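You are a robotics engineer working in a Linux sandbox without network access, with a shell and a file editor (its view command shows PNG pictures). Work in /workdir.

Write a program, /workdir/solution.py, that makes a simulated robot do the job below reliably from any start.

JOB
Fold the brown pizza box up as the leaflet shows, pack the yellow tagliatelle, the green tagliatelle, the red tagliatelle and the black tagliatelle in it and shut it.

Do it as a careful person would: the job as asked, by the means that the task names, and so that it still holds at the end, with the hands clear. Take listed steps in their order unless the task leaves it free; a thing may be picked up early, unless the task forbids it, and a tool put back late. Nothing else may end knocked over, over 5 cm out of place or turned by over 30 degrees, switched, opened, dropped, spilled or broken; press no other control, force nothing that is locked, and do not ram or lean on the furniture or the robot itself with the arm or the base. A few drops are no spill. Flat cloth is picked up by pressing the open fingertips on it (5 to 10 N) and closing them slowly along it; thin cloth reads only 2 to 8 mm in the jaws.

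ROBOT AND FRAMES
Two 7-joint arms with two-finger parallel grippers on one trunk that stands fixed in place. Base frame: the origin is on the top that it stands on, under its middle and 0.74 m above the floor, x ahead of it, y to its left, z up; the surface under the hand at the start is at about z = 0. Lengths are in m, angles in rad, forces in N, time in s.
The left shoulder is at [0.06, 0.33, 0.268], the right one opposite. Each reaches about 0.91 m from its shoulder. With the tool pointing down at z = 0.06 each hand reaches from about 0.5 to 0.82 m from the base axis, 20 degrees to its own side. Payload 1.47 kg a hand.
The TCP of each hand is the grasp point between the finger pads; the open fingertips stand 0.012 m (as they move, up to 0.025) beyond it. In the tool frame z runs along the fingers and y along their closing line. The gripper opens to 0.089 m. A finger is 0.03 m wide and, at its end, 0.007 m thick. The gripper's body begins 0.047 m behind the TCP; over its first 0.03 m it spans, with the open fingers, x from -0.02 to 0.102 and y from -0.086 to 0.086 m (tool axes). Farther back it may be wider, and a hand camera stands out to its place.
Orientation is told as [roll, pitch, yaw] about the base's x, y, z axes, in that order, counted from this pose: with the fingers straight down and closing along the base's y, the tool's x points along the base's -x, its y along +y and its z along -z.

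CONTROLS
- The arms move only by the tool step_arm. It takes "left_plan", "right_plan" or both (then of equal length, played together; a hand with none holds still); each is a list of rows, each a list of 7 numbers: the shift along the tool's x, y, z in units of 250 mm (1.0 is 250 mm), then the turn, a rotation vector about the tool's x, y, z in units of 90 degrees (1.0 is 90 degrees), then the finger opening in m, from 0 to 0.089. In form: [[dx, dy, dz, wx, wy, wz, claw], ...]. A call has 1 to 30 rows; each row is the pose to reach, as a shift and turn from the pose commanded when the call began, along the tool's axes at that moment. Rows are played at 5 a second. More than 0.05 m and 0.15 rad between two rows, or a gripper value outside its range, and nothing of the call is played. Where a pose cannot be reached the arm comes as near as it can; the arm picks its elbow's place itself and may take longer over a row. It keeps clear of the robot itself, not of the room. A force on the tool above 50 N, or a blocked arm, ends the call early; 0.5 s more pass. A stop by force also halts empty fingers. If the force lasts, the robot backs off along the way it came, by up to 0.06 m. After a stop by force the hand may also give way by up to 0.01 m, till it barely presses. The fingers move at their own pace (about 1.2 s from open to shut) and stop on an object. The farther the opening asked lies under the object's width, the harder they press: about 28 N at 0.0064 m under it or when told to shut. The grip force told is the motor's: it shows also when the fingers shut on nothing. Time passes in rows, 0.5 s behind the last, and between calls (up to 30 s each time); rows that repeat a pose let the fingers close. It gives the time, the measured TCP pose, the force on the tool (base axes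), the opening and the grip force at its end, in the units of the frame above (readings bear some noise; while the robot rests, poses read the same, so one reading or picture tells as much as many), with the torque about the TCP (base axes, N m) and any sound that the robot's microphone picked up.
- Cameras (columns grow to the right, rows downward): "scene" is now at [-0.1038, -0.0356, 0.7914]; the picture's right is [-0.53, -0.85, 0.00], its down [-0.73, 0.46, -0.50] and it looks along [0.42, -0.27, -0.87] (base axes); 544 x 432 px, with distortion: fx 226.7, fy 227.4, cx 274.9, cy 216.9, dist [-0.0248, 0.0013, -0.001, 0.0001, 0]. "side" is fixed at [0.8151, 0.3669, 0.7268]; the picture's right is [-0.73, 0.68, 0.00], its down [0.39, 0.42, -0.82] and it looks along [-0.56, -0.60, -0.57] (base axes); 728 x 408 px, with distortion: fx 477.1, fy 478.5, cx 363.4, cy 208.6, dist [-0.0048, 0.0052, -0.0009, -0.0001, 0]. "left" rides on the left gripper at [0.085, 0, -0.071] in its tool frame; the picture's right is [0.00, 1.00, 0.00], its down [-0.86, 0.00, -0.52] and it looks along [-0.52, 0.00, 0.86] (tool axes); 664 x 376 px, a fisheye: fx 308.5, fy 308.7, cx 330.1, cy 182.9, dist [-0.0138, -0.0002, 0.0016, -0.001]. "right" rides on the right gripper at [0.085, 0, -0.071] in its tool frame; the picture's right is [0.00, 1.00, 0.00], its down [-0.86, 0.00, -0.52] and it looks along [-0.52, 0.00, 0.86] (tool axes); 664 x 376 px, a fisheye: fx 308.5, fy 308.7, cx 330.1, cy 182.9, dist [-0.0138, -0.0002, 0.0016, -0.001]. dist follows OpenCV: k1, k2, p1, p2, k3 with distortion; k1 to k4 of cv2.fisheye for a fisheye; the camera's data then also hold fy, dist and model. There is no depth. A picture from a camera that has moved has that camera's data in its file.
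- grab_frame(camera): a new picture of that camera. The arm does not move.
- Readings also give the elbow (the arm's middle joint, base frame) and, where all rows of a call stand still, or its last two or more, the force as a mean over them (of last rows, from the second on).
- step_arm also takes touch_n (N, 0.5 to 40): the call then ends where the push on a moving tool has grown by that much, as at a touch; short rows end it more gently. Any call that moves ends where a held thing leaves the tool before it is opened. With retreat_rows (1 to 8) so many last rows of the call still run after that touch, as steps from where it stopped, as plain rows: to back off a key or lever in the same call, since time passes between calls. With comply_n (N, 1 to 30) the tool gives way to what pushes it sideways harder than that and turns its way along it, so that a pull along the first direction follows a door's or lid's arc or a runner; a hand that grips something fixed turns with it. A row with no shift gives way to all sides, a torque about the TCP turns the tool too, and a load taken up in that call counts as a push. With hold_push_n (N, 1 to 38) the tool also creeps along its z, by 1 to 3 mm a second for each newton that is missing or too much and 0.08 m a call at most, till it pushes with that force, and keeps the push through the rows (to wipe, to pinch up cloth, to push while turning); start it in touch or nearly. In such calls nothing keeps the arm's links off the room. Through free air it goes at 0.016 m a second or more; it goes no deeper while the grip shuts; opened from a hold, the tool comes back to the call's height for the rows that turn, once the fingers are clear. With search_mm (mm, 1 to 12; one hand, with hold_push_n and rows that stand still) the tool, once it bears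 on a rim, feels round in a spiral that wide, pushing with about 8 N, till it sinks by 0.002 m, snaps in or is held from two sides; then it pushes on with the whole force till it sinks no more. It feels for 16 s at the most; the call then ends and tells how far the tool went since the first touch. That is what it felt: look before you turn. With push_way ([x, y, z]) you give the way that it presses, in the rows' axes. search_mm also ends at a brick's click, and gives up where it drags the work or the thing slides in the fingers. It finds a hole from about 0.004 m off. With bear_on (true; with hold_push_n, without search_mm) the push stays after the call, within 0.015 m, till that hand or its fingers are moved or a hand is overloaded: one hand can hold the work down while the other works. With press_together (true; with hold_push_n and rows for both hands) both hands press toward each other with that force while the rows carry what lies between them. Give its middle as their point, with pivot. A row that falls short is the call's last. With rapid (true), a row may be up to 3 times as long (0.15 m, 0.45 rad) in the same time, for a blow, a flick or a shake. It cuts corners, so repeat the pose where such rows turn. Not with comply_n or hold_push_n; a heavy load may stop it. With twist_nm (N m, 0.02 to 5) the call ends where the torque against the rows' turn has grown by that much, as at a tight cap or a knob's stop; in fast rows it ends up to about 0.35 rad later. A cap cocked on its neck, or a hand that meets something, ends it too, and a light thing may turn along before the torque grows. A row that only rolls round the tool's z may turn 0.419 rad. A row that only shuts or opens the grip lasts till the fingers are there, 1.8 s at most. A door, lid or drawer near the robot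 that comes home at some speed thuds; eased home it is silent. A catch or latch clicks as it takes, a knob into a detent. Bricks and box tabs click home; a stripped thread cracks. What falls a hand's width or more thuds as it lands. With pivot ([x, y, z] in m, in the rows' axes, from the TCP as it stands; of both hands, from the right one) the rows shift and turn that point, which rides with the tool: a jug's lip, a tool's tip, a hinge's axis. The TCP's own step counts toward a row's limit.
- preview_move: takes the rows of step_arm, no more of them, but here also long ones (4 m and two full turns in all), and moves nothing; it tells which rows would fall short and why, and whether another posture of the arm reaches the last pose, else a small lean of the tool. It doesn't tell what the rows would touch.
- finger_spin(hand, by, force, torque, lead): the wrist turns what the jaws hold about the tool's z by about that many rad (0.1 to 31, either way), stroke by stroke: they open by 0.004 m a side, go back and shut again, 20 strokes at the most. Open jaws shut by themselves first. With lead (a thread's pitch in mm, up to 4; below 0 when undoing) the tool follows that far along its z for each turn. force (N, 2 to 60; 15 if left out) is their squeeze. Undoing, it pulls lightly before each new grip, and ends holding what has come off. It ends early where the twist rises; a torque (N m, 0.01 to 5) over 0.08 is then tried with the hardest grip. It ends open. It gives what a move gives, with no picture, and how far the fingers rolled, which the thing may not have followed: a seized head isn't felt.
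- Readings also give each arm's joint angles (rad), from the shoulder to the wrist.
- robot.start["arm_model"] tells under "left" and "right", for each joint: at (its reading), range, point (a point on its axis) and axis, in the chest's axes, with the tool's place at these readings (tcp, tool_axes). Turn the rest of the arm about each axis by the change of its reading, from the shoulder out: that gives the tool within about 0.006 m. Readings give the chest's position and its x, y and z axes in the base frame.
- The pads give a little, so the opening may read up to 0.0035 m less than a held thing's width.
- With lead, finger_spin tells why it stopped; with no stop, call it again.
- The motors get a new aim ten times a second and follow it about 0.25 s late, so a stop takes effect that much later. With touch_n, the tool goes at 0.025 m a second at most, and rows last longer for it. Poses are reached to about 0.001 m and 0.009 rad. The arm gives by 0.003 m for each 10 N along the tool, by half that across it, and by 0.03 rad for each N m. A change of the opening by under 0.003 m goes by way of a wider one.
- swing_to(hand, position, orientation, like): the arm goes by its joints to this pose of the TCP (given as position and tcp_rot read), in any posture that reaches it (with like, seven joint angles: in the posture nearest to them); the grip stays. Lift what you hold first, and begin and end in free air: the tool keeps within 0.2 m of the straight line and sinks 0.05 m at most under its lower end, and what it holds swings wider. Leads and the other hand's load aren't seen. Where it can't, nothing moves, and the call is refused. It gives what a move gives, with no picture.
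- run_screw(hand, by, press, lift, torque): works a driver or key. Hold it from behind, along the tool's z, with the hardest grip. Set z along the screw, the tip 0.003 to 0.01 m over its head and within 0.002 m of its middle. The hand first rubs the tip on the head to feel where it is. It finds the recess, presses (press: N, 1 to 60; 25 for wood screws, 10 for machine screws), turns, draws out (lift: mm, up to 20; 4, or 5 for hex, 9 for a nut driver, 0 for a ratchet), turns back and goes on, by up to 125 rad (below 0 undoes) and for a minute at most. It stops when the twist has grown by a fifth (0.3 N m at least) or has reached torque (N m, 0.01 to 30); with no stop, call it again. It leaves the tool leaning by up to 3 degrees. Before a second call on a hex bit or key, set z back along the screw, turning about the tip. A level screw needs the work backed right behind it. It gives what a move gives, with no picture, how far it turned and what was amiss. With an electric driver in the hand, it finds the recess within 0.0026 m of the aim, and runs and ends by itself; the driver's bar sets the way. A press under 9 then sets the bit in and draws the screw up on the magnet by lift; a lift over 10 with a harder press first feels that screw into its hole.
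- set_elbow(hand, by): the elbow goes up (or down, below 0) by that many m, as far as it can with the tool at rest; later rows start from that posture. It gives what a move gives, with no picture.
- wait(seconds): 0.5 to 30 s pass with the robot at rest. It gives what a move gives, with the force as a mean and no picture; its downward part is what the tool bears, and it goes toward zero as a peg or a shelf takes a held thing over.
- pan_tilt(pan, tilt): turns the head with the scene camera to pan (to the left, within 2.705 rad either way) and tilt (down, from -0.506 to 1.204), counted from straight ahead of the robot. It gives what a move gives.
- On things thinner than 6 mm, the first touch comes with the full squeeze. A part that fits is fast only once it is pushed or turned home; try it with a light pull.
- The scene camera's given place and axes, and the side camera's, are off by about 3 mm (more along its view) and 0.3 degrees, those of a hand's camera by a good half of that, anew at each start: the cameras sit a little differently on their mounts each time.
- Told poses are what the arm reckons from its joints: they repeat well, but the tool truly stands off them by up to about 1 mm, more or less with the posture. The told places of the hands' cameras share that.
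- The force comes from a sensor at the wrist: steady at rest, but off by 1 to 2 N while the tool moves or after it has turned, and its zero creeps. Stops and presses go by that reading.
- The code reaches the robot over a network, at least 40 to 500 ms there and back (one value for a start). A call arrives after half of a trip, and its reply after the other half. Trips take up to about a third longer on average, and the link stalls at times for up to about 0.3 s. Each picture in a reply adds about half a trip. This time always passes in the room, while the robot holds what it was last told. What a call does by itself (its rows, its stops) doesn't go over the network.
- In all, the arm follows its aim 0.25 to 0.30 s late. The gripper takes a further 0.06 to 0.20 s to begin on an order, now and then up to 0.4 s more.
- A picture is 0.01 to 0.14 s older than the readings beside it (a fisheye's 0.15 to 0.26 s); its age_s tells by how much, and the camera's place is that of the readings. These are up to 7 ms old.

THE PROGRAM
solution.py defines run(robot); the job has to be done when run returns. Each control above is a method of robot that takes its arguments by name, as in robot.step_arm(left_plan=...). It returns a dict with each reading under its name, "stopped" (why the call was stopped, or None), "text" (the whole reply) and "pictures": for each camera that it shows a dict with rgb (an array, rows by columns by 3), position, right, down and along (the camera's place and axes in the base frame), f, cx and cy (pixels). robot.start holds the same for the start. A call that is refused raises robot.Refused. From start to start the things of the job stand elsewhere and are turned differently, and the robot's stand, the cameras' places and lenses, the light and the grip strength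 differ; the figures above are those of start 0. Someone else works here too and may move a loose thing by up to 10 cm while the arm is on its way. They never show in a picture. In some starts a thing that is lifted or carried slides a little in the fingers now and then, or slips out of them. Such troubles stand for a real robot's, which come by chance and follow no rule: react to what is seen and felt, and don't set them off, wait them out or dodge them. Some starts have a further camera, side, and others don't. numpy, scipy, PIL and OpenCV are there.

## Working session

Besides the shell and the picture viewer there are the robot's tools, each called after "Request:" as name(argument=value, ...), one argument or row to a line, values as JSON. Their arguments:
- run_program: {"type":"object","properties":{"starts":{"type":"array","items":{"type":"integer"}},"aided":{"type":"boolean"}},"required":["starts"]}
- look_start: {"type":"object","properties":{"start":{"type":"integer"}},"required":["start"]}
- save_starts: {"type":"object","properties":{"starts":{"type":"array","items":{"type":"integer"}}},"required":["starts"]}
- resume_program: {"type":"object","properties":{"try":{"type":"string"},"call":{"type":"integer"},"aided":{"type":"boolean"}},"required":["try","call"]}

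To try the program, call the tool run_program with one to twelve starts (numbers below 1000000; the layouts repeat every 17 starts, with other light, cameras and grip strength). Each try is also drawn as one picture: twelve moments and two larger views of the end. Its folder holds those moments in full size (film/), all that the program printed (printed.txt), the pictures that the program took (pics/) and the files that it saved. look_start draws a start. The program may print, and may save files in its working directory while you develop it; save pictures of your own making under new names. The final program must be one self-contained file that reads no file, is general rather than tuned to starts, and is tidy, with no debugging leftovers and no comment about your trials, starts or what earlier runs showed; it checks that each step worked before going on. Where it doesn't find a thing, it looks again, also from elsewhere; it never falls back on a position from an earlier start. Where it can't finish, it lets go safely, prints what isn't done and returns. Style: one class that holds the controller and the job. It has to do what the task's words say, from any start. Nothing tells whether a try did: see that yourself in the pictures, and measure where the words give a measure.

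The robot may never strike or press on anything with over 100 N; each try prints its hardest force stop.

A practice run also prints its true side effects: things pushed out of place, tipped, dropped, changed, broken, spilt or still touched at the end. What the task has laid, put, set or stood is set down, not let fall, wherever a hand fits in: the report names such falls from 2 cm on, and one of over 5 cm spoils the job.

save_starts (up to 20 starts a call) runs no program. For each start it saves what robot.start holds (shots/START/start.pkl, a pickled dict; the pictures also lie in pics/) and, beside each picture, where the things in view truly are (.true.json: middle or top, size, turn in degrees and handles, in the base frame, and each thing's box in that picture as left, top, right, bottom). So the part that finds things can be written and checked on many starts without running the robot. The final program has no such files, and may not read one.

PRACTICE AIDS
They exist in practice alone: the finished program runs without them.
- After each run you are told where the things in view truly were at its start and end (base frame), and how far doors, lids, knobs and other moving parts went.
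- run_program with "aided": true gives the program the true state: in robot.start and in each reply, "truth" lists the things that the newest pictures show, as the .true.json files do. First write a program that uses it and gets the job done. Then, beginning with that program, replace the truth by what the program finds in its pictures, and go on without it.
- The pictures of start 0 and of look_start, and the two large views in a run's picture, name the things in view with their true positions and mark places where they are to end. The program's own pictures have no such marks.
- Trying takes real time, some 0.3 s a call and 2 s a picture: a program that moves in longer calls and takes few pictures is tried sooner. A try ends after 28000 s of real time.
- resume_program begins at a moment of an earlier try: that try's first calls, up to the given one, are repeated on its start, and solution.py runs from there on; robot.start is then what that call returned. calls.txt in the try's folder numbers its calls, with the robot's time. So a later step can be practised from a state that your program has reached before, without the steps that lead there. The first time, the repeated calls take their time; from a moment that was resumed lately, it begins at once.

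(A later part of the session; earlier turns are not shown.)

Request:
run_program(
  starts=[2,15,6,11,13],
  aided=true,
)

```text
start 2: the program ran to its end; ended at 434 s after 346 calls; force stops 1, the hardest at 59 N; side effects: none; picture: runs/045_start2/film.png
truly, at the start (base frame, m): brown pizza box middle [0.11, -0.165, 0.002], turned 2.0 degrees; yellow tagliatelle middle [0.391, -0.491, 0.014], turned 91.0 degrees; brown pizza box inside top [0.11, -0.163, 0.003], turned 2.0 degrees; green tagliatelle middle [0.557, -0.528, 0.014], turned 1.0 degrees; red tagliatelle middle [0.14, -0.466, 0.026], turned 175.0 degrees; black tagliatelle middle [0.147, -0.554, 0.026], turned -145.0 degrees; leaflet middle [0.51, -0.165, 0.133], turned -94.0 degrees; brown pizza box right back ear middle [0.224, -0.038, 0.002], turned to 0.0 degrees (shut 90.0, open 0.0); brown pizza box right side middle [0.228, -0.161, 0.002], turned to 0.0 degrees (shut 90.0, open 0.0); pasta board middle [0.093, -0.514, 0.006], turned -85.0 degrees; brown pizza box right lid wing middle [0.21, 0.083, 0.002], turned to 0.0 degrees (shut 90.0, open 0.0); brown pizza box right front ear middle [0.232, -0.283, 0.002], turned to -0.0 degrees (shut 90.0, open 0.0); brown pizza box back wall middle [0.106, -0.041, 0.002], turned to -0.0 degrees (shut 90.0, open 0.0); crumb tray middle [0.37, -0.62, 0.01], turned -3.0 degrees; brown pizza box lid middle [0.102, 0.077, 0.002], turned to 0.0 degrees (shut 90.0, open 0.0)
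truly, at the end (base frame, m): brown pizza box middle [0.291, -0.012, 0.002], turned 4.0 degrees; yellow tagliatelle middle [0.391, -0.491, 0.014], turned 91.0 degrees; brown pizza box inside top [0.291, -0.01, 0.003], turned 4.0 degrees; green tagliatelle middle [0.557, -0.528, 0.014], turned 1.0 degrees; red tagliatelle middle [0.14, -0.466, 0.026], turned 175.0 degrees; black tagliatelle middle [0.147, -0.554, 0.026], turned -145.0 degrees; brown pizza box inner wall middle [0.302, -0.157, 0.041], turned to 91.4 degrees (shut 90.0, open 0.0); brown pizza box wall top middle [0.303, -0.163, 0.015], turned to 5.1 degrees (shut 90.0, open 0.0); brown pizza box front wall middle [0.3, -0.134, 0.008], turned to 14.0 degrees (shut 90.0, open 0.0); brown pizza box left front ear middle [0.234, -0.113, 0.03], turned to 83.9 degrees (shut 90.0, open 0.0); brown pizza box right front ear middle [0.363, -0.104, 0.031], turned to 82.8 degrees (shut 90.0, open 0.0); brown pizza box left back ear middle [0.22, 0.079, 0.03], turned to 83.4 degrees (shut 90.0, open 0.0); brown pizza box right back ear middle [0.349, 0.09, 0.031], turned to 82.2 degrees (shut 90.0, open 0.0); brown pizza box back wall middle [0.282, 0.111, 0.002], turned to 0.0 degrees (shut 90.0, open 0.0); brown pizza box left side middle [0.198, -0.019, 0.028], turned to 86.0 degrees (shut 90.0, open 0.0); brown pizza box right side middle [0.385, -0.005, 0.028], turned to 84.5 degrees (shut 90.0, open 0.0)
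truly, parts that move: brown pizza box right back ear turns from 90 (shut) to 0 (open) degrees: 0 at the start, -19.4 to 160 on the way, 82.2 at the end; brown pizza box right side turns from 90 (shut) to 0 (open) degrees: 0 at the start, 0 to 144.7 on the way, 84.5 at the end; brown pizza box right lid wing turns from 90 (shut) to 0 (open) degrees: 0 at the start, 0 to 0.1 on the way, 0.1 at the end; brown pizza box right front ear turns from 90 (shut) to 0 (open) degrees: -0 at the start, -19.1 to 160.6 on the way, 82.8 at the end; brown pizza box back wall turns from 90 (shut) to 0 (open) degrees: -0 at the start, -0 to 0.4 on the way, 0 at the end; brown pizza box lid turns from 90 (shut) to 0 (open) degrees: 0 at the start, -0.4 to 0 on the way, -0 at the end; brown pizza box front wall turns from 90 (shut) to 0 (open) degrees: -0 at the start, -0.2 to 89.2 on the way, 14 at the end; brown pizza box wall top turns from 90 (shut) to 0 (open) degrees: -0 at the start, -0.5 to 17 on the way, 5.1 at the end
de 1.91 left 30 [-0.115  0.007  0.029]
29 pry floor -0.2 shift -0.7 force 13
44   bent RS=145 RFE=-19 RBE=-19 F [5. 2. 8.]
48  look 2 after RS=85 RFE=-6 RBE=-6 
61 slide 0.48 left 1 [0.27  0.08  1.867] 1
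73  look 4 moved  
86 STEP left side 1.49 right 9 [0.055 0.063 0.03 ]
99 pry floor 0.3 shift -1.4 force 14
114   bent LS=147 LFE=-28 LBE=-28 F [-6. -3.  9.]
118  look 6 after LS=86 LFE=-12 LBE=-12 
130 STEP left front ear 0.72 left 6 [0.062 0.004 0.031]
141   bent LS=78 LFE=156 F [0. 0. 0.]
145  look 8 after LFE=84 
159 SWING right None [-0.175 -0.001  0.174 -0.001  0.011 -0.    -0.012] [0.3 0.3 0.1]
159 STEP right back ear 0.85 left 3 [ 0.    -0.06   0.027]
169   bent RS=81 RBE=160 F [-1.  0. -0.]
173  look 10 after RS=77 RBE=83 
182 STEP right front ear 1.01 left 4 [-0.062  0.004  0.031]
192   bent RFE=161 F [-1. -0.  0.]
199  look 12 after RS=86 RFE=83 
208 slide 0.37 left 1 [ 0.29  -0.02   2.706] 1
217  look 14 moved  
226 STEP left back ear 1.21 right 6 [ 0.062 -0.004  0.031]
236   bent LS=75 LBE=162 F [1. 0. 1.]
242  look 16 after LS=87 LBE=84 
242 LEAFLET [ 0.513 -0.166 -1.658]
255 STEP inner wall 2.4 right 1 [0.    0.072 0.027]
265 pry floor 0.1 shift 2.4 force 19
276   roll FW=68 WT=14 IW=81 RFE=86 LFE=86 F [-2. -2.  3.]
279   roll FW=81 WT=9 RS=84 RFE=88 LS=85 LFE=88 F [ 2. -1.  2.]
281 STOP right stopped in row 7 (right hand): the force on the tool passed its limit at 59 N (the readings are from after the stop); the commanded pose is now the measured one [] [0.  1.2 0.8]
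281 HITCH the right arm was stopped
286  look 18 after FW=48 WT=1 IW=66 RFE=83 LFE=84 moved [ 0.  22.   0.3]
307 STEP inner wall 2.75 left 1 [-0.007  0.072  0.03 ]
322 pry floor 3.7 shift -23.5 force 2
322 HITCH the finger missed the card's edge
327  look 20 after FW=17 WT=4 IW=91 moved [-1. -7.  0.]
347 STEP inner wall 2.35 right 1 [0.    0.072 0.027]
361 pry floor 0.5 shift -23.5 force 2
361 HITCH the finger missed the card's edge
365  look 22 after FW=14 
369 STEP inner wall 1.98 right 1 [0.    0.072 0.027]
383 pry floor 0.4 shift -23.2 force 2
383 HITCH the finger missed the card's edge
387  look 24 after  
391 STEP inner wall 1.97 right 1 [0.    0.072 0.027]
406 pry floor 0.4 shift -24.2 force 2
406 HITCH the finger missed the card's edge
410  look 26 after  
414 STEP inner wall 1.98 right 1 [0.    0.072 0.027]
428 pry floor 0.2 shift -24.3 force 2
428 HITCH the finger missed the card's edge
432  look 28 after  
Not finished: could not fold the inner wall.
real 641 sim 432

start 15: the program ran to its end; ended at 645 s after 455 calls; force stops 0; side effects: none; picture: runs/045_start15/film.png
truly, at the start (base frame, m): brown pizza box middle [0.199, -0.126, 0.002], turned -23.0 degrees; yellow tagliatelle middle [0.466, -0.538, 0.014], turned 92.0 degrees; brown pizza box inside top [0.2, -0.124, 0.003], turned -23.0 degrees; green tagliatelle middle [0.548, -0.529, 0.014], turned 12.0 degrees; red tagliatelle middle [0.251, -0.437, 0.026], turned 173.0 degrees; black tagliatelle middle [0.255, -0.525, 0.026], turned -147.0 degrees; leaflet middle [0.512, -0.179, 0.133], turned -92.0 degrees; brown pizza box right lid wing middle [0.394, 0.057, 0.002], turned to 0.0 degrees (shut 90.0, open 0.0); brown pizza box right back ear middle [0.355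, -0.059, 0.002], turned to 0.0 degrees (shut 90.0, open 0.0); brown pizza box lid middle [0.293, 0.096, 0.002], turned to 0.0 degrees (shut 90.0, open 0.0); brown pizza box back wall middle [0.247, -0.012, 0.002], turned to -0.0 degrees (shut 90.0, open 0.0); brown pizza box right side middle [0.308, -0.172, 0.002], turned to 0.0 degrees (shut 90.0, open 0.0); brown pizza box lid flap middle [0.338, 0.201, 0.002], turned to 0.0 degrees (shut 90.0, open 0.0); pasta board middle [0.203, -0.483, 0.006], turned -87.0 degrees; crumb tray middle [0.37, -0.62, 0.01], turned -3.0 degrees; brown pizza box left lid wing middle [0.195, 0.142, 0.002], turned to 0.0 degrees (shut 90.0, open 0.0)
truly, at the end (base frame, m): brown pizza box middle [0.343, 0.171, 0.002], turned -56.0 degrees; yellow tagliatelle middle [0.466, -0.538, 0.014], turned 92.0 degrees; brown pizza box inside top [0.345, 0.172, 0.003], turned -56.0 degrees; green tagliatelle middle [0.548, -0.529, 0.014], turned 12.0 degrees; red tagliatelle middle [0.251, -0.437, 0.026], turned 173.0 degrees; black tagliatelle middle [0.255, -0.525, 0.026], turned -147.0 degrees; brown pizza box lid flap middle [0.638, 0.368, 0.002], turned to -0.0 degrees (shut 90.0, open 0.0); brown pizza box back wall middle [0.446, 0.24, 0.002], turned to -0.0 degrees (shut 90.0, open 0.0); brown pizza box left back ear middle [0.389, 0.278, 0.029], turned to 83.0 degrees (shut 90.0, open 0.0); brown pizza box right back ear middle [0.458, 0.172, 0.029], turned to 85.5 degrees (shut 90.0, open 0.0); brown pizza box lid middle [0.544, 0.305, 0.002], turned to 0.0 degrees (shut 90.0, open 0.0); brown pizza box left lid wing middle [0.487, 0.397, 0.002], turned to 0.4 degrees (shut 90.0, open 0.0); brown pizza box right lid wing middle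 [0.607, 0.218, 0.002], turned to 0.5 degrees (shut 90.0, open 0.0); brown pizza box left side middle [0.292, 0.248, 0.028], turned to 88.7 degrees (shut 90.0, open 0.0); brown pizza box right side middle [0.394, 0.095, 0.028], turned to 88.7 degrees (shut 90.0, open 0.0); brown pizza box wall top middle [0.266, 0.12, 0.055], turned to 79.1 degrees (shut 90.0, open 0.0)
truly, parts that move: brown pizza box right lid wing turns from 90 (shut) to 0 (open) degrees: 0 at the start, 0 to 0.5 on the way, 0.5 at the end; brown pizza box right back ear turns from 90 (shut) to 0 (open) degrees: 0 at the start, -26 to 162.2 on the way, 85.5 at the end; brown pizza box lid turns from 90 (shut) to 0 (open) degrees: 0 at the start, 0 to 0.2 on the way, 0 at the end; brown pizza box back wall turns from 90 (shut) to 0 (open) degrees: -0 at the start, -0.2 to 0.3 on the way, -0 at the end; brown pizza box right side turns from 90 (shut) to 0 (open) degrees: 0 at the start, -0.1 to 145.6 on the way, 88.7 at the end; brown pizza box lid flap turns from 90 (shut) to 0 (open) degrees: 0 at the start, -0.1 to 0.4 on the way, -0 at the end; brown pizza box left lid wing turns from 90 (shut) to 0 (open) degrees: 0 at the start, 0 to 0.4 on the way, 0.4 at the end; brown pizza box right front ear turns from 90 (shut) to 0 (open) degrees: -0 at the start, -26.1 to 156.2 on the way, 89.6 at the end
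 0.6]
193 STEP left front ear 1.37 left 6 [0.062 0.004 0.031]
206   bent LS=80 LFE=157 F [ 4. -1.  1.]
211  look 12 after LS=77 LFE=83 
222 slide 0.22 left 1 [ 0.3   -0.08  -3.022] 1
234  look 14 moved LS=87 
252 STEP left back ear 1.01 right 6 [ 0.062 -0.004  0.031]
267   bent LS=78 LBE=157 F [-2.  5. -2.]
274  look 16 after LS=87 LBE=83 
286 slide 0.72 right 1 [  0.32   0.1  -52.95] 2
301  look 18 moved  
314 STEP inner wall 1.62 right 0 [0.    0.072 0.027]
331 pry floor 0.6 shift 0.6 force 13
342   roll FW=62 WT=13 IW=86 RFE=85 LS=85 LFE=85 F [-2.  2.  0.]
345   roll FW=79 WT=7 RS=83 RFE=88 LFE=88 F [-2.  4. -1.]
350   roll FW=90 WT=31 IW=116 RS=85 RFE=90 F [ 6.  7. 14.]
358 STOP right  ["right hand out of reach, approached as far as the arm can: row 1 (row 1: the arm can't take that pose from this posture; short by 0.0 m and 0.052 rad)"] [-1.1  1.8  0.2]
358 pinch 0.0096 [-1.1  1.8  0.2]
366   click WT=80 IW=100 RS=89 LS=89 LFE=90 F [-1. -8. 36.]
376  look 20 after  moved [-4.   5.  -4.3]
390 STEP lid flap 0.67 left 33 [0.    0.166 0.03 ]
410 pry floor 2.6 shift -22.1 force 5
410 HITCH the finger missed the card's edge
415  look 22 after  moved [4.  8.  0.1]
422 STEP lid flap 0.25 left 33 [0.    0.166 0.03 ]
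442 pry floor 2.4 shift -22.7 force 3
442 HITCH the finger missed the card's edge
448  look 24 after  moved [3.  8.  0.1]
455 STEP lid flap 0.24 left 33 [0.    0.166 0.03 ]
475 pry floor 2.5 shift -23.0 force 4
475 HITCH the finger missed the card's edge
480  look 26 after  moved [3.  7.  0.1]
486 STEP lid flap 0.24 left 33 [0.    0.166 0.03 ]
507 pry floor 2.4 shift -21.0 force 5
507 HITCH the finger missed the card's edge
512  look 28 after  moved [3.  8.  0.1]
519 STEP lid flap 0.23 left 33 [0.    0.166 0.03 ]
540 pry floor 2.6 shift -21.3 force 5
540 HITCH the finger missed the card's edge
544  look 30 after  moved [3.  8.  0.1]
551 STEP lid flap 0.22 left 33 [0.    0.166 0.03 ]
572 pry floor 2.6 shift -20.7 force 5
572 HITCH the finger missed the card's edge
577  look 32 after  moved [4.  9.  0.1]
584 STEP lid flap 0.22 left 33 [0.    0.166 0.03 ]
605 pry floor 2.7 shift -21.6 force 4
605 HITCH the finger missed the card's edge
610  look 34 after  moved [4.  9.  0.4]
617 STEP lid flap 0.21 left 33 [0.    0.166 0.03 ]
638 pry floor 2.6 shift -21.8 force 4
638 HITCH the finger missed the card's edge
642  look 36 after  moved [ 3.   9.  -0.1]
Not finished: could not fold the right lid wing and the left lid wing and the lid flap.
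real 892 sim 642

start 6: the program ran to its end; ended at 416 s after 312 calls; force stops 1, the hardest at 54 N; side effects: none; picture: runs/045_start6/film.png
truly, at the start (base frame, m): brown pizza box middle [0.188, 0.134, 0.002], turned 9.0 degrees; yellow tagliatelle middle [0.432, -0.129, 0.014], turned 86.0 degrees; brown pizza box inside top [0.188, 0.135, 0.003], turned 9.0 degrees; green tagliatelle middle [0.567, -0.309, 0.014], turned 40.0 degrees; red tagliatelle middle [0.222, -0.136, 0.026], turned 169.0 degrees; black tagliatelle middle [0.221, -0.224, 0.026], turned -151.0 degrees; leaflet middle [0.489, 0.166, 0.133], turned -82.0 degrees; brown pizza box right front ear middle [0.324, 0.032, 0.002], turned to -0.0 degrees (shut 90.0, open 0.0); crumb tray middle [0.37, -0.32, 0.01], turned -3.0 degrees; brown pizza box right side middle [0.304, 0.153, 0.002], turned to 0.0 degrees (shut 90.0, open 0.0); brown pizza box front wall middle [0.208, 0.012, 0.002], turned to -0.0 degrees (shut 90.0, open 0.0); brown pizza box wall top middle [0.213, -0.018, 0.002], turned to -0.0 degrees (shut 90.0, open 0.0); brown pizza box inner wall middle [0.218, -0.047, 0.002], turned to -0.0 degrees (shut 90.0, open 0.0); brown pizza box right back ear middle [0.284, 0.274, 0.002], turned to 0.0 degrees (shut 90.0, open 0.0); brown pizza box back wall middle [0.168, 0.255, 0.002], turned to -0.0 degrees (shut 90.0, open 0.0); brown pizza box left front ear middle [0.091, -0.007, 0.002], turned to -0.0 degrees (shut 90.0, open 0.0)
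truly, at the end (base frame, m): brown pizza box middle [0.263, 0.321, 0.002], turned 153.0 degrees; yellow tagliatelle middle [0.432, -0.129, 0.014], turned 86.0 degrees; brown pizza box inside top [0.263, 0.319, 0.003], turned 153.0 degrees; green tagliatelle middle [0.567, -0.309, 0.014], turned 40.0 degrees; red tagliatelle middle [0.267, -0.165, 0.026], turned 165.0 degrees; black tagliatelle middle [0.259, -0.252, 0.026], turned -155.0 degrees; brown pizza box left front ear middle [0.365, 0.378, 0.03], turned to 81.6 degrees (shut 90.0, open 0.0); brown pizza box left back ear middle [0.327, 0.178, 0.027], turned to -81.7 degrees (shut 90.0, open 0.0); brown pizza box left side middle [0.346, 0.278, 0.028], turned to 87.1 degrees (shut 90.0, open 0.0); brown pizza box front wall middle [0.32, 0.43, 0.002], turned to 0.2 degrees (shut 90.0, open 0.0); brown pizza box right front ear middle [0.251, 0.437, 0.03], turned to 81.2 degrees (shut 90.0, open 0.0); brown pizza box wall top middle [0.333, 0.457, 0.002], turned to 0.4 degrees (shut 90.0, open 0.0); brown pizza box inner wall middle [0.347, 0.483, 0.002], turned to 0.6 degrees (shut 90.0, open 0.0); brown pizza box right side middle [0.18, 0.363, 0.028], turned to 86.4 degrees (shut 90.0, open 0.0); brown pizza box back wall middle [0.207, 0.211, 0.002], turned to 0.0 degrees (shut 90.0, open 0.0); leaflet middle [0.548, 0.196, 0.133], turned -80.0 degrees
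truly, parts that move: brown pizza box right front ear turns from 90 (shut) to 0 (open) degrees: -0 at the start, -24 to 156.8 on the way, 81.2 at the end; brown pizza box right side turns from 90 (shut) to 0 (open) degrees: 0 at the start, 0 to 146.5 on the way, 86.4 at the end; brown pizza box front wall turns from 90 (shut) to 0 (open) degrees: -0 at the start, -0.1 to 0.6 on the way, 0.2 at the end; brown pizza box wall top turns from 90 (shut) to 0 (open) degrees: -0 at the start, -0 to 1 on the way, 0.4 at the end; brown pizza box inner wall turns from 90 (shut) to 0 (open) degrees: -0 at the start, -0 to 0.8 on the way, 0.6 at the end; brown pizza box right back ear turns from 90 (shut) to 0 (open) degrees: 0 at the start, -24.3 to 159.6 on the way, 83.3 at the end; brown pizza box back wall turns from 90 (shut) to 0 (open) degrees: -0 at the start, -0.2 to 0.3 on the way, 0 at the end; brown pizza box left front ear turns from 90 (shut) to 0 (open) degrees: -0 at the start, -30.2 to 157.4 on the way, 81.6 at the end
0  look 0 start  
16 STEP right side 2.28 left 30 [-0.108  0.03   0.027]
30 pry floor 0.2 shift -0.5 force 13
45   bent RS=146 RFE=-24 RBE=-24 F [ 5.  2. 10.]
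49  look 2 after RS=86 RFE=-9 RBE=-9 
61 slide 0.62 left 1 [ 0.25   0.13  19.223] 1
70  look 4 moved  
79 STEP left side 1.82 right 9 [0.028 0.057 0.031]
93 pry floor -0.0 shift -0.3 force 14
107   bent LS=147 LFE=-30 LBE=-30 F [-5. -6. 11.]
112  look 6 after LS=87 LFE=-13 LBE=-14 
120 STEP left front ear 1.43 right 2 [0.055 0.    0.027]
130   bent LS=80 LFE=157 F [ 2. -0. -0.]
135  look 8 after LS=77 LFE=82 
148 slide 0.55 right 1 [ 0.21   0.13  19.018] 1
157  look 10 moved  
171 STEP right front ear 1.36 left 6 [-0.055  0.     0.027]
181   bent RS=79 RFE=157 F [-0. -1.  1.]
186  look 12 after RS=76 RFE=82 
197 slide 0.23 right 1 [ 0.23   0.13  18.789] 1
206  look 14 moved LS=87 
222 STEP right back ear 2.0 right 6 [-0.062 -0.004  0.031]
233   bent RS=74 RBE=160 F [-0.  0. -1.]
239  look 16 after RS=87 RBE=84 
254 slide 2.14 right 1 [  0.29    0.43  -50.887] 10
267 STOP right stopped in row 30 (right hand): the force on the tool passed its limit at 54 N (the readings are from after the stop); the commanded pose is now the measured one [] [ 5.2 -3.6  1.6]
267 HITCH the right arm was stopped
271  look 18 after  moved [ 67.  168.    3.8]
271 LEAFLET [ 0.548  0.196 -1.396]
283 slide 1.19 right 1 [  0.26    0.32  152.923] 12
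283  look 19 before slide LBE=-112 moved [3.  0.  0.5]
303  look 20 moved LBE=-82 
312 STEP left back ear 1.23 right 4 [-0.052 -0.068  0.031]
322   bent  F [0. 0. 0.]
329  look 22 after  
333 STEP left back ear 0.9 right 4 [-0.052 -0.068  0.031]
343   bent  F [ 1. -0. -0.]
349  look 24 after  
353 STEP left back ear 0.87 right 4 [-0.052 -0.068  0.031]
364   bent  F [ 1. -0. -1.]
370  look 26 after  
374 STEP left back ear 0.87 right 4 [-0.052 -0.068  0.031]
385   bent  F [ 0. -0.  0.]
391  look 28 after  
396 STEP left back ear 0.84 right 4 [-0.052 -0.068  0.031]
405   bent  F [ 0. -0. -0.]
412  look 30 after  
Not finished: could not fold the left back ear.
real 614 sim 416

start 11: the program ran to its end; ended at 758 s after 616 calls; force stops 0; side effects: none; picture: runs/045_start11/film.png
truly, at the start (base frame, m): brown pizza box middle [0.186, -0.144, 0.002], turned -5.0 degrees; yellow tagliatelle middle [0.438, -0.37, 0.014], turned 73.0 degrees; brown pizza box inside top [0.187, -0.142, 0.003], turned -5.0 degrees; green tagliatelle middle [0.507, -0.524, 0.014], turned 41.0 degrees; red tagliatelle middle [0.183, -0.459, 0.026], turned -167.0 degrees; black tagliatelle middle [0.217, -0.54, 0.026], turned -127.0 degrees; leaflet middle [0.467, -0.085, 0.133], turned -88.0 degrees; brown pizza box right back ear middle [0.315, -0.032, 0.002], turned to 0.0 degrees (shut 90.0, open 0.0); brown pizza box right lid wing middle [0.316, 0.09, 0.002], turned to 0.0 degrees (shut 90.0, open 0.0); brown pizza box right side middle [0.304, -0.154, 0.002], turned to 0.0 degrees (shut 90.0, open 0.0); brown pizza box back wall middle [0.198, -0.021, 0.002], turned to -0.0 degrees (shut 90.0, open 0.0); brown pizza box lid middle [0.209, 0.097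, 0.002], turned to 0.0 degrees (shut 90.0, open 0.0); pasta board middle [0.154, -0.519, 0.006], turned -67.0 degrees; brown pizza box right front ear middle [0.293, -0.276, 0.002], turned to -0.0 degrees (shut 90.0, open 0.0); brown pizza box lid flap middle [0.219, 0.21, 0.002], turned to 0.0 degrees (shut 90.0, open 0.0)
truly, at the end (base frame, m): brown pizza box middle [0.27, 0.172, 0.002], turned -50.0 degrees; brown pizza box wall top middle [0.198, 0.112, 0.055], turned to 75.8 degrees (shut 90.0, open 0.0); brown pizza box back wall middle [0.345, 0.235, 0.028], turned to 87.7 degrees (shut 90.0, open 0.0); brown pizza box inner wall middle [0.201, 0.115, 0.03], turned to 103.2 degrees (shut 90.0, open 0.0); brown pizza box front wall middle [0.196, 0.11, 0.028], turned to 89.7 degrees (shut 90.0, open 0.0); brown pizza box lid flap middle [0.205, 0.118, 0.028], turned to 86.2 degrees (shut 90.0, open 0.0); brown pizza box right back ear middle [0.382, 0.184, 0.028], turned to 89.7 degrees (shut 90.0, open 0.0); brown pizza box right front ear middle [0.238, 0.064, 0.028], turned to 89.6 degrees (shut 90.0, open 0.0); brown pizza box lid middle [0.276, 0.177, 0.052], turned to 93.6 degrees (shut 90.0, open 0.0); brown pizza box right lid wing middle [0.329, 0.108, 0.031], turned to 90.1 degrees (shut 90.0, open 0.0); brown pizza box left lid wing middle [0.218, 0.241, 0.031], turned to 91.1 degrees (shut 90.0, open 0.0); brown pizza box right side middle [0.329, 0.102, 0.028], turned to 89.5 degrees (shut 90.0, open 0.0); brown pizza box left side middle [0.212, 0.243, 0.028], turned to 89.5 degrees (shut 90.0, open 0.0); leaflet middle [0.467, -0.085, 0.133], turned -88.0 degrees
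truly, parts that move: brown pizza box right back ear turns from 90 (shut) to 0 (open) degrees: 0 at the start, -18.5 to 155.5 on the way, 89.7 at the end; brown pizza box right lid wing turns from 90 (shut) to 0 (open) degrees: 0 at the start, -0.3 to 153.1 on the way, 90.1 at the end; brown pizza box right side turns from 90 (shut) to 0 (open) degrees: 0 at the start, 0 to 144.4 on the way, 89.5 at the end; brown pizza box back wall turns from 90 (shut) to 0 (open) degrees: -0 at the start, -0.2 to 90.5 on the way, 87.7 at the end; brown pizza box lid turns from 90 (shut) to 0 (open) degrees: 0 at the start, -0.3 to 93.6 on the way, 93.6 at the end; brown pizza box right front ear turns from 90 (shut) to 0 (open) degrees: -0 at the start, -18.3 to 160.8 on the way, 89.6 at the end; brown pizza box lid flap turns from 90 (shut) to 0 (open) degrees: 0 at the start, 0 to 113.1 on the way, 86.2 at the end; brown pizza box front wall turns from 90 (shut) to 0 (open) degrees: -0 at the start, -0.1 to 90.5 on the way, 89.7 at the end
ry floor 0.1 shift 0.5 force 13
433   bent LLW=34 F [-0. -0. -0.]
436  look 28 after  moved [ 6.  -1.   0.8]
440 STEP left lid wing 1.09 right 21 [0.12  0.286 0.03 ]
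458   bent LLW=155 F [-3. -2.  3.]
462  look 30 after LLW=91 
477 slide 0.69 left 1 [  0.24    0.09  -20.518] 4
487  look 32 moved WT=78 
497 STEP right lid wing 2.24 left 19 [-0.052  0.218  0.03 ]
508 pry floor -0.5 shift 0.7 force 13
521   bent RLW=153 F [ 1. -0.  4.]
525  look 34 after RLW=90 moved [3.  4.  0.4]
533 STEP back wall 1.07 left 15 [ 0.073 -0.102  0.082]
533  look 35 before back wall IW=101 
551   lifted BW=71 L=20 RBE=88 F 
556  look 36 after BW=20 RBE=83 moved [ -5.  -11.    0.1]
565 slide 0.78 right 1 [  0.28    0.18  -49.946] 4
565  look 37 before slide L=6 
575  look 38 moved  
584 pick yellow 0.67 right 0
591 HITCH it slipped out of the fingers
591  look 40 packed  
595 pick yellow 0.57 right 0
615 STOP right stopped in row 4 (right hand): the force on the tool changed by as much as was asked; the commanded pose now lies on the row's line, as far along as the tool got [] [0.  0.4 0.3]
615 put 0.55 over 0.3 [0.  0.4 0.3] 0.0537
617  look 43 packed  
622 SWING right None [ 0.19   0.003 -0.196 -0.003  0.004  0.001 -0.005] [ 0.5 -0.3  0.5]
626 pick green 0.38 right 0
645 STOP right stopped in row 4 (right hand): the force on the tool changed by as much as was asked; the commanded pose now lies on the row's line, as far along as the tool got [] [0.  0.1 0.6]
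645 put 0.31 over 0.0 [0.  0.1 0.6] 0.0543
648  look 46 packed  
654 pick red 1.44 right -0.55
672 STOP right stopped in row 4 (right hand): the force on the tool changed by as much as was asked; the commanded pose now lies on the row's line, as far along as the tool got [] [0.1 0.3 0.7]
672 put 0.65 over 0.9 [0.1 0.3 0.7] 0.0539
675  look 49 packed  
681 pick black 0.71 right -0.3
701 STOP right stopped in row 4 (right hand): the force on the tool changed by as much as was asked; the commanded pose now lies on the row's line, as far along as the tool got [] [0.3 0.1 0.4]
701 put 0.35 over 0.3 [0.3 0.1 0.4] 0.0537
703  look 52 packed  
712 STEP lid 1.42 left 39 [ 0.    -0.106  0.085]
728   swept WT=76 IW=103 BW=90 L=53 LF=60 RBE=90 F [ 1. -0.  2.]
740 turn right 0.68 7 0.045
747 turn left 0.2 0 0.107
749   stop L=72 LBE=90 F [1. 0. 0.]
751   tucked BW=86 L=77 LF=102 F [-2. -3.  1.]
755   home BW=88 L=94 LF=86 F [-0. -0.  2.]
758  look 54 after  moved [-11.   -8.   -0.2]
The box is folded, packed and shut.
real 1129 sim 758

start 13: the program ran to its end; ended at 975 s after 648 calls; force stops 4, the hardest at 50 N; side effects: none; picture: runs/045_start13/film.png
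truly, at the start (base frame, m): brown pizza box middle [0.196, -0.169, 0.002], turned -6.0 degrees; yellow tagliatelle middle [0.465, -0.525, 0.014], turned 112.0 degrees; brown pizza box inside top [0.196, -0.167, 0.003], turned -6.0 degrees; green tagliatelle middle [0.524, -0.661, 0.014], turned -13.0 degrees; red tagliatelle middle [0.187, -0.447, 0.026], turned -177.0 degrees; black tagliatelle middle [0.207, -0.532, 0.026], turned -137.0 degrees; leaflet middle [0.466, -0.191, 0.133], turned -86.0 degrees; brown pizza box right back ear middle [0.326, -0.059, 0.002], turned to 0.0 degrees (shut 90.0, open 0.0); brown pizza box right lid wing middle [0.329, 0.063, 0.002], turned to 0.0 degrees (shut 90.0, open 0.0); brown pizza box right side middle [0.313, -0.181, 0.002], turned to 0.0 degrees (shut 90.0, open 0.0); brown pizza box lid middle [0.222, 0.071, 0.002], turned to 0.0 degrees (shut 90.0, open 0.0); pasta board middle [0.149, -0.501, 0.006], turned -77.0 degrees; brown pizza box back wall middle [0.209, -0.046, 0.002], turned to -0.0 degrees (shut 90.0, open 0.0); brown pizza box lid flap middle [0.234, 0.184, 0.002], turned to 0.0 degrees (shut 90.0, open 0.0)
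truly, at the end (base frame, m): brown pizza box middle [0.301, 0.119, 0.002], turned -37.0 degrees; brown pizza box wall top middle [0.245, 0.045, 0.055], turned to 78.0 degrees (shut 90.0, open 0.0); brown pizza box back wall middle [0.36, 0.197, 0.028], turned to 88.1 degrees (shut 90.0, open 0.0); brown pizza box inner wall middle [0.247, 0.048, 0.03], turned to 101.0 degrees (shut 90.0, open 0.0); brown pizza box front wall middle [0.243, 0.042, 0.028], turned to 89.6 degrees (shut 90.0, open 0.0); brown pizza box lid flap middle [0.249, 0.051, 0.028], turned to 86.7 degrees (shut 90.0, open 0.0); brown pizza box right back ear middle [0.407, 0.156, 0.028], turned to 89.5 degrees (shut 90.0, open 0.0); brown pizza box right front ear middle [0.294, 0.007, 0.028], turned to 89.6 degrees (shut 90.0, open 0.0); brown pizza box lid middle [0.305, 0.124, 0.052], turned to 93.2 degrees (shut 90.0, open 0.0); brown pizza box left lid wing middle [0.234, 0.175, 0.031], turned to 88.8 degrees (shut 90.0, open 0.0); brown pizza box left side middle [0.228, 0.175, 0.028], turned to 89.5 degrees (shut 90.0, open 0.0); brown pizza box right lid wing middle [0.373, 0.069, 0.031], turned to 90.1 degrees (shut 90.0, open 0.0); brown pizza box right side middle [0.374, 0.064, 0.028], turned to 89.6 degrees (shut 90.0, open 0.0); leaflet middle [0.466, -0.191, 0.133], turned -86.0 degrees
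truly, parts that move: brown pizza box right back ear turns from 90 (shut) to 0 (open) degrees: 0 at the start, -40.4 to 161.4 on the way, 89.5 at the end; brown pizza box right lid wing turns from 90 (shut) to 0 (open) degrees: 0 at the start, -0.1 to 153 on the way, 90.1 at the end; brown pizza box right side turns from 90 (shut) to 0 (open) degrees: 0 at the start, -0.1 to 149.8 on the way, 89.6 at the end; brown pizza box lid turns from 90 (shut) to 0 (open) degrees: 0 at the start, -2.1 to 93.2 on the way, 93.2 at the end; brown pizza box back wall turns from 90 (shut) to 0 (open) degrees: -0 at the start, -0.3 to 90.5 on the way, 88.1 at the end; brown pizza box lid flap turns from 90 (shut) to 0 (open) degrees: 0 at the start, 0 to 113.5 on the way, 86.7 at the end; brown pizza box left side turns from 90 (shut) to 0 (open) degrees: 0 at the start, 0 to 144.9 on the way, 89.5 at the end; brown pizza box left back ear turns from 90 (shut) to 0 (open) degrees: 0 at the start, -20 to 155.3 on the way, 90.3 at the end
 RS=87 RFE=90 LFE=90 F [ 1. -0.  4.]
498 pinch 0.0097 [ 0.2 -0.1 -0.3]
505   click WT=80 IW=100 LS=89 F [ -3. -12.  35.]
514  look 32 after  moved [-4.   2.  -2.7]
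528 STEP lid flap 0.71 left 9 [0.031 0.166 0.03 ]
543 pry floor -0.1 shift 6.8 force 17
558   bent LF=114 F [4. 2. 0.]
563  look 34 after LF=66 moved [5.  4.  0.5]
573 STEP left lid wing 1.29 left 30 [0.113 0.195 0.027]
589 pry floor -0.1 shift 1.6 force 15
604   bent LLW=150 F [2. 0. 5.]
610  look 36 after LLW=89 moved [ 6.  -4.   0.6]
624 slide 0.44 right 1 [  0.17    0.13  -46.353] 1
636  look 38 moved WT=79 RS=90 
646 STEP right lid wing 1.29 right 21 [-0.053  0.262  0.03 ]
661 pry floor 0.6 shift 0.6 force 14
676   bent RLW=153 F [ 2. -1.  3.]
681  look 40 after RLW=91 
711 slide 0.44 right 1 [  0.31    0.13  -36.283] 1
723  look 42 moved  
734 STEP back wall 0.88 left 15 [-0.065 -0.106  0.085]
758   lifted RBE=90 F 
764  look 44 after BW=27 RBE=85 
781 pick yellow 0.47 right 0
800  look 46 before put L=-2 
806 STOP right stopped in row 4 (right hand): the force on the tool changed by as much as was asked; the commanded pose now lies on the row's line, as far along as the tool got [] [0.3 0.2 0.6]
806 put 0.64 over -0.2 [0.3 0.2 0.6] 0.0543
809  look 47 packed  
817 pick green 0.43 right 0
840 STOP right stopped in row 4 (right hand): the force on the tool changed by as much as was asked; the commanded pose now lies on the row's line, as far along as the tool got [] [0.1 0.4 0.8]
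840 put 0.29 over -0.1 [0.1 0.4 0.8] 0.0543
843  look 50 packed  
851 pick red 1.56 right 0.55
871 STOP right stopped in row 4 (right hand): the force on the tool changed by as much as was asked; the commanded pose now lies on the row's line, as far along as the tool got [] [ 0.1 -0.3 -0.2]
871 put 0.4 over 8.0 [ 0.1 -0.3 -0.2] 0.0537
874  look 53 packed  
885 pick black 1.09 right -0.3
908 STOP right stopped in row 4 (right hand): the force on the tool changed by as much as was asked; the commanded pose now lies on the row's line, as far along as the tool got [] [0.  0.1 0.4]
908 put 0.28 over -0.0 [0.  0.1 0.4] 0.0537
911  look 56 packed  
923 STEP lid 1.67 left 39 [ 0.008 -0.105  0.083]
940   swept BW=90 L=53 RBE=90 F [ 3. -0.  1.]
951 turn right 0.61 5 0.034
960 turn left 0.28 0 0.133
962   stop L=72 LBE=90 F [ 3. -0. -0.]
966   tucked BW=86 L=77 LF=103 F [-2. -2.  1.]
970   home BW=88 L=93 LF=87 F [ 0. -0.  1.]
973  look 58 after  moved [ -9.  -11.   -0.3]
The box is folded, packed and shut.
real 1396 sim 973
```

View /workdir/runs/045_start6/film.png

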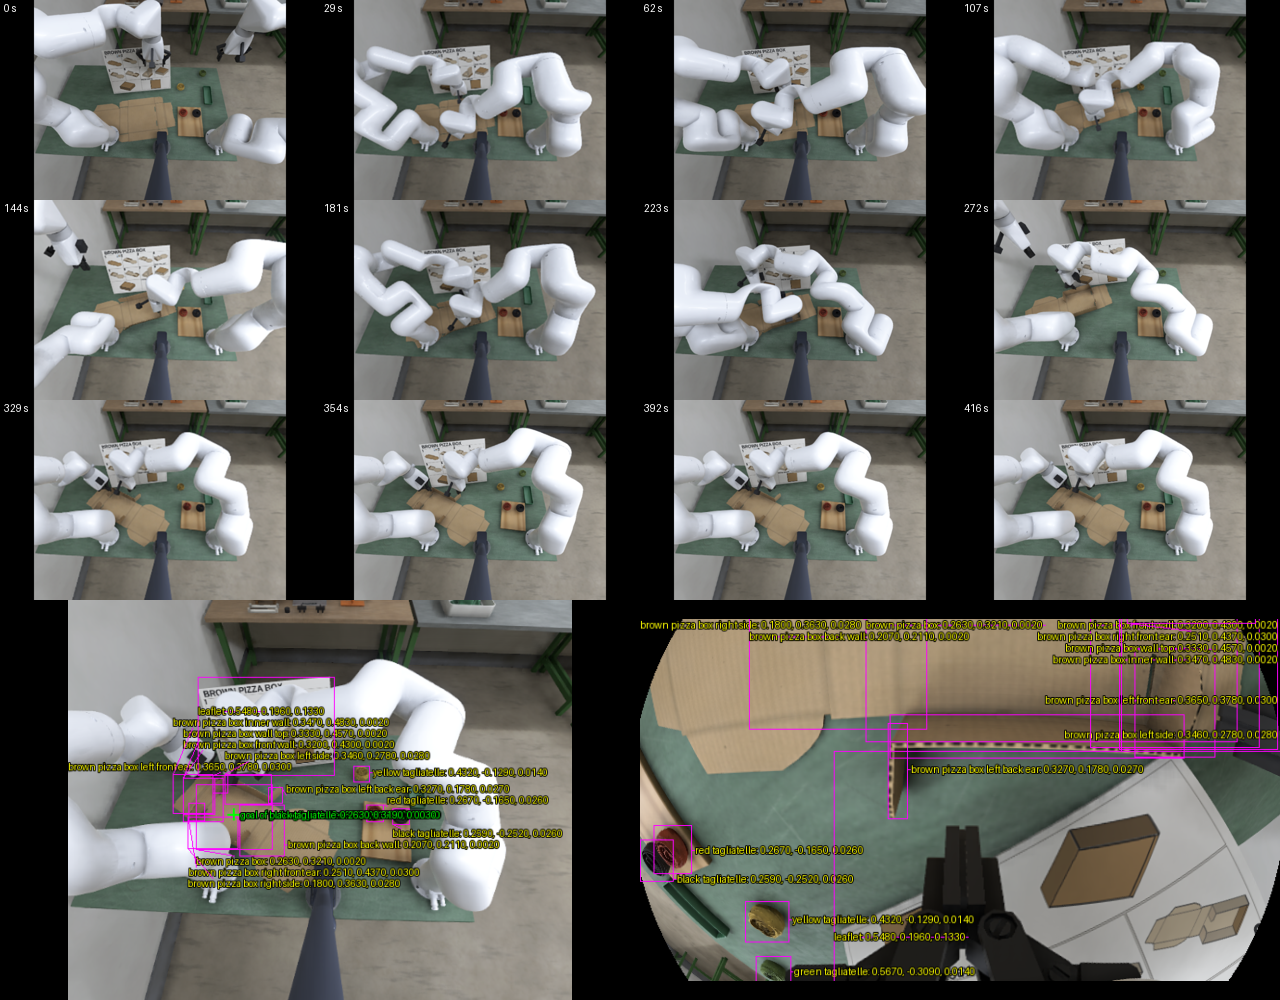

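```bash
cd /workdir; grep -h "press\|floor" runs/045_start15/trace.txt | cut -c1-100 | head -24; grep "press" runs/045_start13/trace.txt | cut -c1-100 | tail -8; grep -c REFUSED runs/045*/trace.txt; grep -h "STOP\|HITCH\|ROWS\|LEAF" runs/045_start1[13]/printed.txt | grep -v "as was asked" | cut -c1-200
```

```text
28 press right [ 5.1 -4.4 34.6]
31 floor -0.0 [2.5 0.2 2.6]
104 press left [-6.8  4.9 36.8]
107 floor 0.0007 [-3.2  5.3  0.6]
145 press left [ 0.6  1.5 14.2]
169 press right [-1.  -0.5 14.1]
202 press right [-0.8 -1.8 15.1]
263 press left [ 0.1  0.3 13.9]
325 press left [ 2.5  5.8 36.3]
328 floor 0.0006 [-1.1  1.6  2.6]
401 press right [-8.2 -5.1 33.1]
404 floor 0.0026 [ 2.3 -1.2  6.9]
433 press right [-8.5 -5.2 33.4]
436 floor 0.0024 [ 1.9 -0.4  6.3]
466 press right [-8.2 -5.1 32.3]
469 floor 0.0025 [ 2.6 -0.3  6.7]
497 press right [-7.7 -5.  31.9]
500 floor 0.0024 [ 2.5 -1.   5.6]
530 press right [-8.9 -5.7 32.1]
532 floor 0.0026 [ 2.4 -1.1  5.3]
562 press right [-6.6 -2.8 30.6]
565 floor 0.0026 [ 2.2 -0.9  6.5]
595 press right [-8.1 -4.8 31.4]
598 floor 0.0027 [ 2.8 -0.6  6.2]
381 press right [ 0.  -0.9 13.7]
405 press left [-1.2  0.4 12.9]
465 press left [ 1.   6.1 37.3]
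538 press right [-7.3 -7.7 32.2]
584 press right [ 1.  -7.6 31.2]
654 press left [-6.8  3.7 36.1]
744 press right [-0.7 -1.6 13.2]
931 press right [ 0.  -1.6 11.5]
runs/045_start11/trace.txt:0
runs/045_start13/trace.txt:0
runs/045_start15/trace.txt:0
runs/045_start2/trace.txt:0
runs/045_start6/trace.txt:0
314 STOP right  ["right hand out of reach, approached as far as the arm can: row 1 (row 1: the arm can't take that pose from this posture; short by 0.0 m and 0.052 rad)"] [ 1.3 -1.6  1. ]
591 HITCH it slipped out of the fingers
60 STOP right stopped in row 4 (right hand): the force on the tool passed its limit at 50 N (the readings are from after the stop); the commanded pose is now the measured one [] [-1.  -0.3  0.7]
60 HITCH the right arm was stopped
82 STOP right stopped in row 3 (right hand): the force on the tool passed its limit at 50 N (the readings are from after the stop); the commanded pose is now the measured one [] [-0.5 -1.   2.6]
82 HITCH the right arm was stopped
105 STOP right stopped in row 3 (right hand): the force on the tool passed its limit at 50 N (the readings are from after the stop); the commanded pose is now the measured one [] [-1.4 -0.4  2.6]
105 HITCH the right arm was stopped
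128 STOP right stopped in row 3 (right hand): the force on the tool passed its limit at 50 N (the readings are from after the stop); the commanded pose is now the measured one [] [-1.2 -0.3  2.6]
128 HITCH the right arm was stopped
```

```bash
cd /workdir; head -32 runs/045_start13/printed.txt | cut -c1-150; grep -n " 4[0-9]\.[0-9] s\| 5[0-9]\.[0-9] s\| 60\.[0-9] s" runs/045_start13/calls.txt | tr '\n' ';'; grep -v candidate runs/045_start13/trace.txt | head -12; sed -n 1,400p runs/045_start11/printed.txt | grep -n -B3 -A6 "LLW=34" | cut -c1-150
```

```text
0  look 0 start  
14 drag 0.34 left [ 0.198 -0.039 -6.044]
30  look 2 moved  moved [3.6 6.  0.7]
49 drag 0.91 right [ 0.2    0.05  -5.343]
60 STOP right stopped in row 4 (right hand): the force on the tool passed its limit at 50 N (the readings are from after the stop); the commanded pose
60 HITCH the right arm was stopped
62  look 4 after  moved [ 0. 17.  0.]
73 SWING right None [-0.346  0.002  0.349 -0.002 -0.022 -0.002  0.019] [-0.6  0.7 -0.5]
73 drag 0.36 right [ 0.2    0.04  -5.331]
82 STOP right stopped in row 3 (right hand): the force on the tool passed its limit at 50 N (the readings are from after the stop); the commanded pose
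82 HITCH the right arm was stopped
84  look 6 after  moved [ 1.  6. -0.]
95 drag 0.29 right [ 0.2    0.03  -5.338]
105 STOP right stopped in row 3 (right hand): the force on the tool passed its limit at 50 N (the readings are from after the stop); the commanded pos
105 HITCH the right arm was stopped
107  look 8 after  
117 drag 0.23 right [ 0.2    0.03  -5.133]
128 STOP right stopped in row 3 (right hand): the force on the tool passed its limit at 50 N (the readings are from after the stop); the commanded pos
128 HITCH the right arm was stopped
130  look 10 after  
140 drag 0.25 right [ 0.2    0.04  -5.213]
154  look 12 moved  moved [-4.   8.   0.5]
167 STEP left side 2.25 right 3 [0.115 0.062 0.03 ]
184 pry floor 0.2 shift -1.4 force 14
199   bent LS=145 LFE=-20 LBE=-20 F [-5. -1.  9.]
204  look 14 after LS=85 LFE=-6 LBE=-6 moved [ 3.  -1.   0.2]
222 slide 2.13 right 1 [  0.36    0.23  -94.628] 6
237  look 16 moved  
249 STEP right side 0.96 right 33 [-0.055  0.007  0.031]
262 pry floor 0.6 shift -1.2 force 15
277   bent RS=150 RFE=-40 RBE=-40 F [-3. -8.  7.]
282  look 18 after RS=88 RFE=-19 RBE=-19 
24:24 42.3 s step_arm;25:25 44.4 s swing_to;26:26 47.5 s swing_to;27:27 49.2 s swing_to;28:28 49.6 s grab_frame;29:29 50.1 s grab_frame;30:30 50.6 s grab_frame;31:31 51.1 s grab_frame;32:32 52.6 s step_arm;33:33 53.8 s step_arm;34:34 54.9 s step_arm;35:35 56.0 s step_arm;36:36 57.1 s step_arm;37:37 58.2 s step_arm;38:38 59.8 s step_arm;0 here right side 4.91
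23 press left [-1.4  2.7 24.1]
30 here left side 4.89
58 press right [ 0.  -0.6 21.9]
62 here right side 4.77
81 press right [-1.7 -2.6 24.1]
84 here left side 5.29
104 press right [-2.  -1.9 24.7]
107 here right side 5.02
126 press right [-0.2 -1.5 22.5]
130 here right side 4.75
150 press right [-1.8 -1.5 22.9]
44-399  look 26 moved  
45-408 STEP left lid wing 1.33 right 21 [0.12  0.286 0.03 ]
46-418 pry floor 0.1 shift 0.5 force 13
47:433   bent LLW=34 F [-0. -0. -0.]
48-436  look 28 after  moved [ 6.  -1.   0.8]
49-440 STEP left lid wing 1.09 right 21 [0.12  0.286 0.03 ]
50-458   bent LLW=155 F [-3. -2.  3.]
51-462  look 30 after LLW=91 
52-477 slide 0.69 left 1 [  0.24    0.09  -20.518] 4
53-487  look 32 moved WT=78 
```

View /workdir/runs/045_start13/film.png

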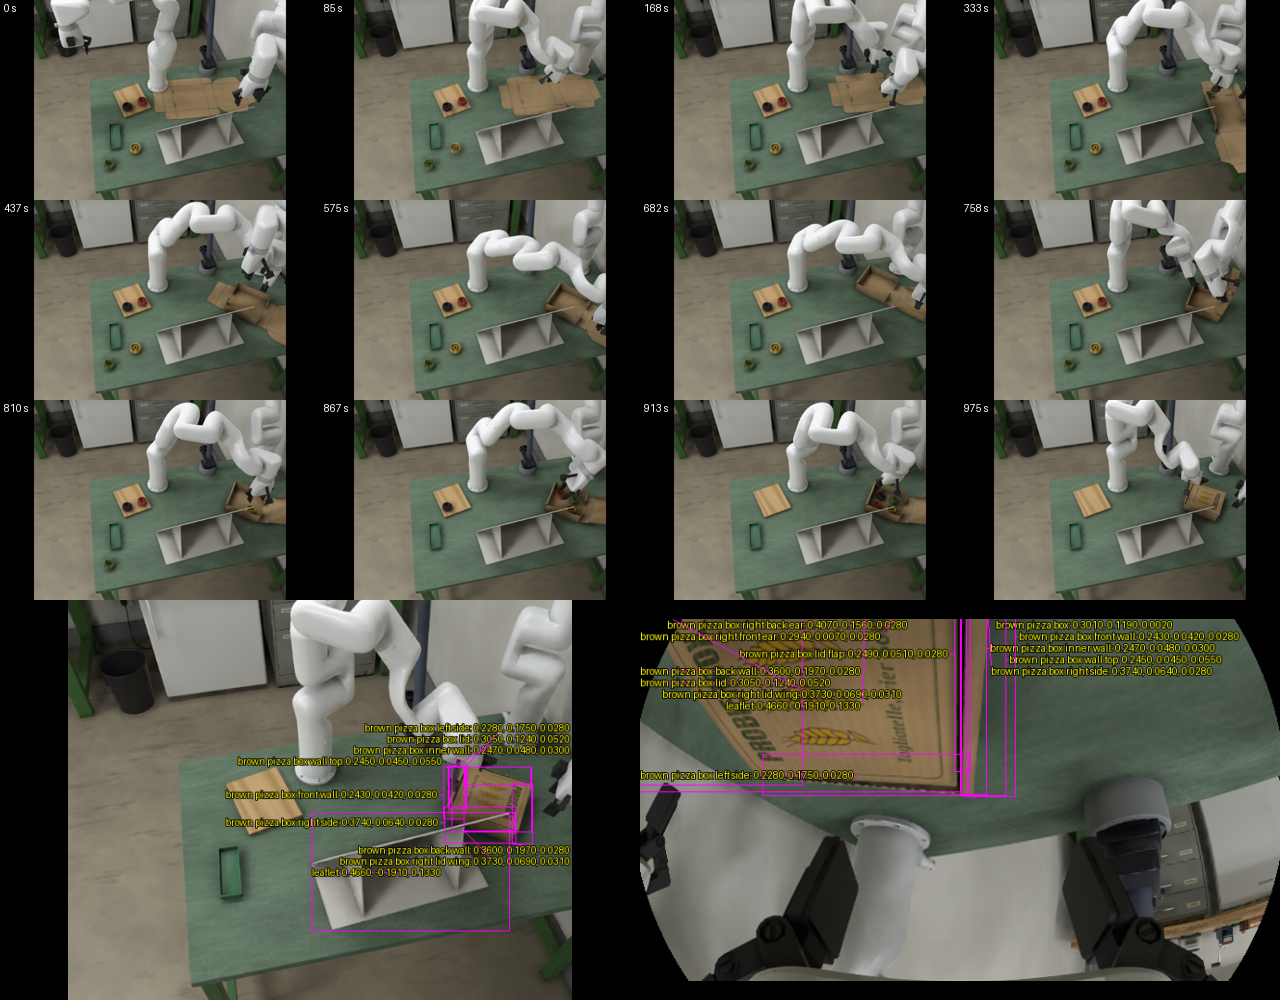

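```bash
cd /workdir; awk '$2>250 && $2<290' runs/045_start2/calls.txt | tr '\n' ';'; ls runs/045_start2/pics | grep png | sed -n 1,200p | tr '\n' ' ' | cut -c1-100; ls runs/045_start2/pics | wc -l; ls runs/045_start2/film; cat dev/mont.py; du -sh runs/045_start2
```

```text
186 251.3 s swing_to;187 253.0 s swing_to;188 255.2 s step_arm;189 255.4 s grab_frame;190 255.8 s grab_frame;191 256.1 s grab_frame;192 256.4 s grab_frame;193 257.6 s step_arm;194 258.8 s step_arm;195 259.8 s step_arm;196 260.8 s step_arm;197 261.8 s step_arm;198 262.9 s step_arm;199 264.1 s step_arm;200 265.4 s step_arm;201 267.6 s step_arm;202 269.0 s step_arm;203 271.3 s step_arm;204 276.0 s step_arm;205 276.3 s grab_frame;206 279.1 s step_arm;207 279.3 s grab_frame;208 281.3 s step_arm;209 283.5 s step_arm;210 284.8 s step_arm;211 286.5 s step_arm;212 286.7 s grab_frame;213 287.0 s grab_frame;214 287.3 s grab_frame;215 287.6 s grab_frame;000_left.png 000_right.png 000_scene.png 000_side.png 001_left.png 002_right.png 003_scene.png 004_s
256
00_0s.png
01_27s.png
02_70s.png
03_87s.png
04_128s.png
05_169s.png
06_218s.png
07_286s.png
08_347s.png
09_370s.png
10_411s.png
11_434s.png
import sys,cv2,numpy as np,glob,os
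def mont(files,out,cols=2,scale=1.0,rot=False):
    ims=[]
    for f in files:
        im=cv2.imread(f)
        if rot: im=im[::-1,::-1].copy()
        im=cv2.resize(im,None,fx=scale,fy=scale,interpolation=cv2.INTER_CUBIC if scale>1 else cv2.INTER_AREA)
        cv2.putText(im,os.path.basename(f)[:-4],(5,16),0,0.55,(0,0,255),2); ims.append(im)
    H=max(i.shape[0] for i in ims);W=max(i.shape[1] for i in ims)
    ims=[cv2.copyMakeBorder(i,0,H-i.shape[0],0,W-i.shape[1],0) for i in ims]
    while len(ims)%cols: ims.append(ims[0]*0)
    cv2.imwrite(out,np.vstack([np.hstack(ims[i:i+cols]) for i in range(0,len(ims),cols)]))
if __name__=='__main__':
    mont(sys.argv[3:],'/workdir/pics/m.png',int(sys.argv[1]),float(sys.argv[2]))
85M	runs/045_start2
```

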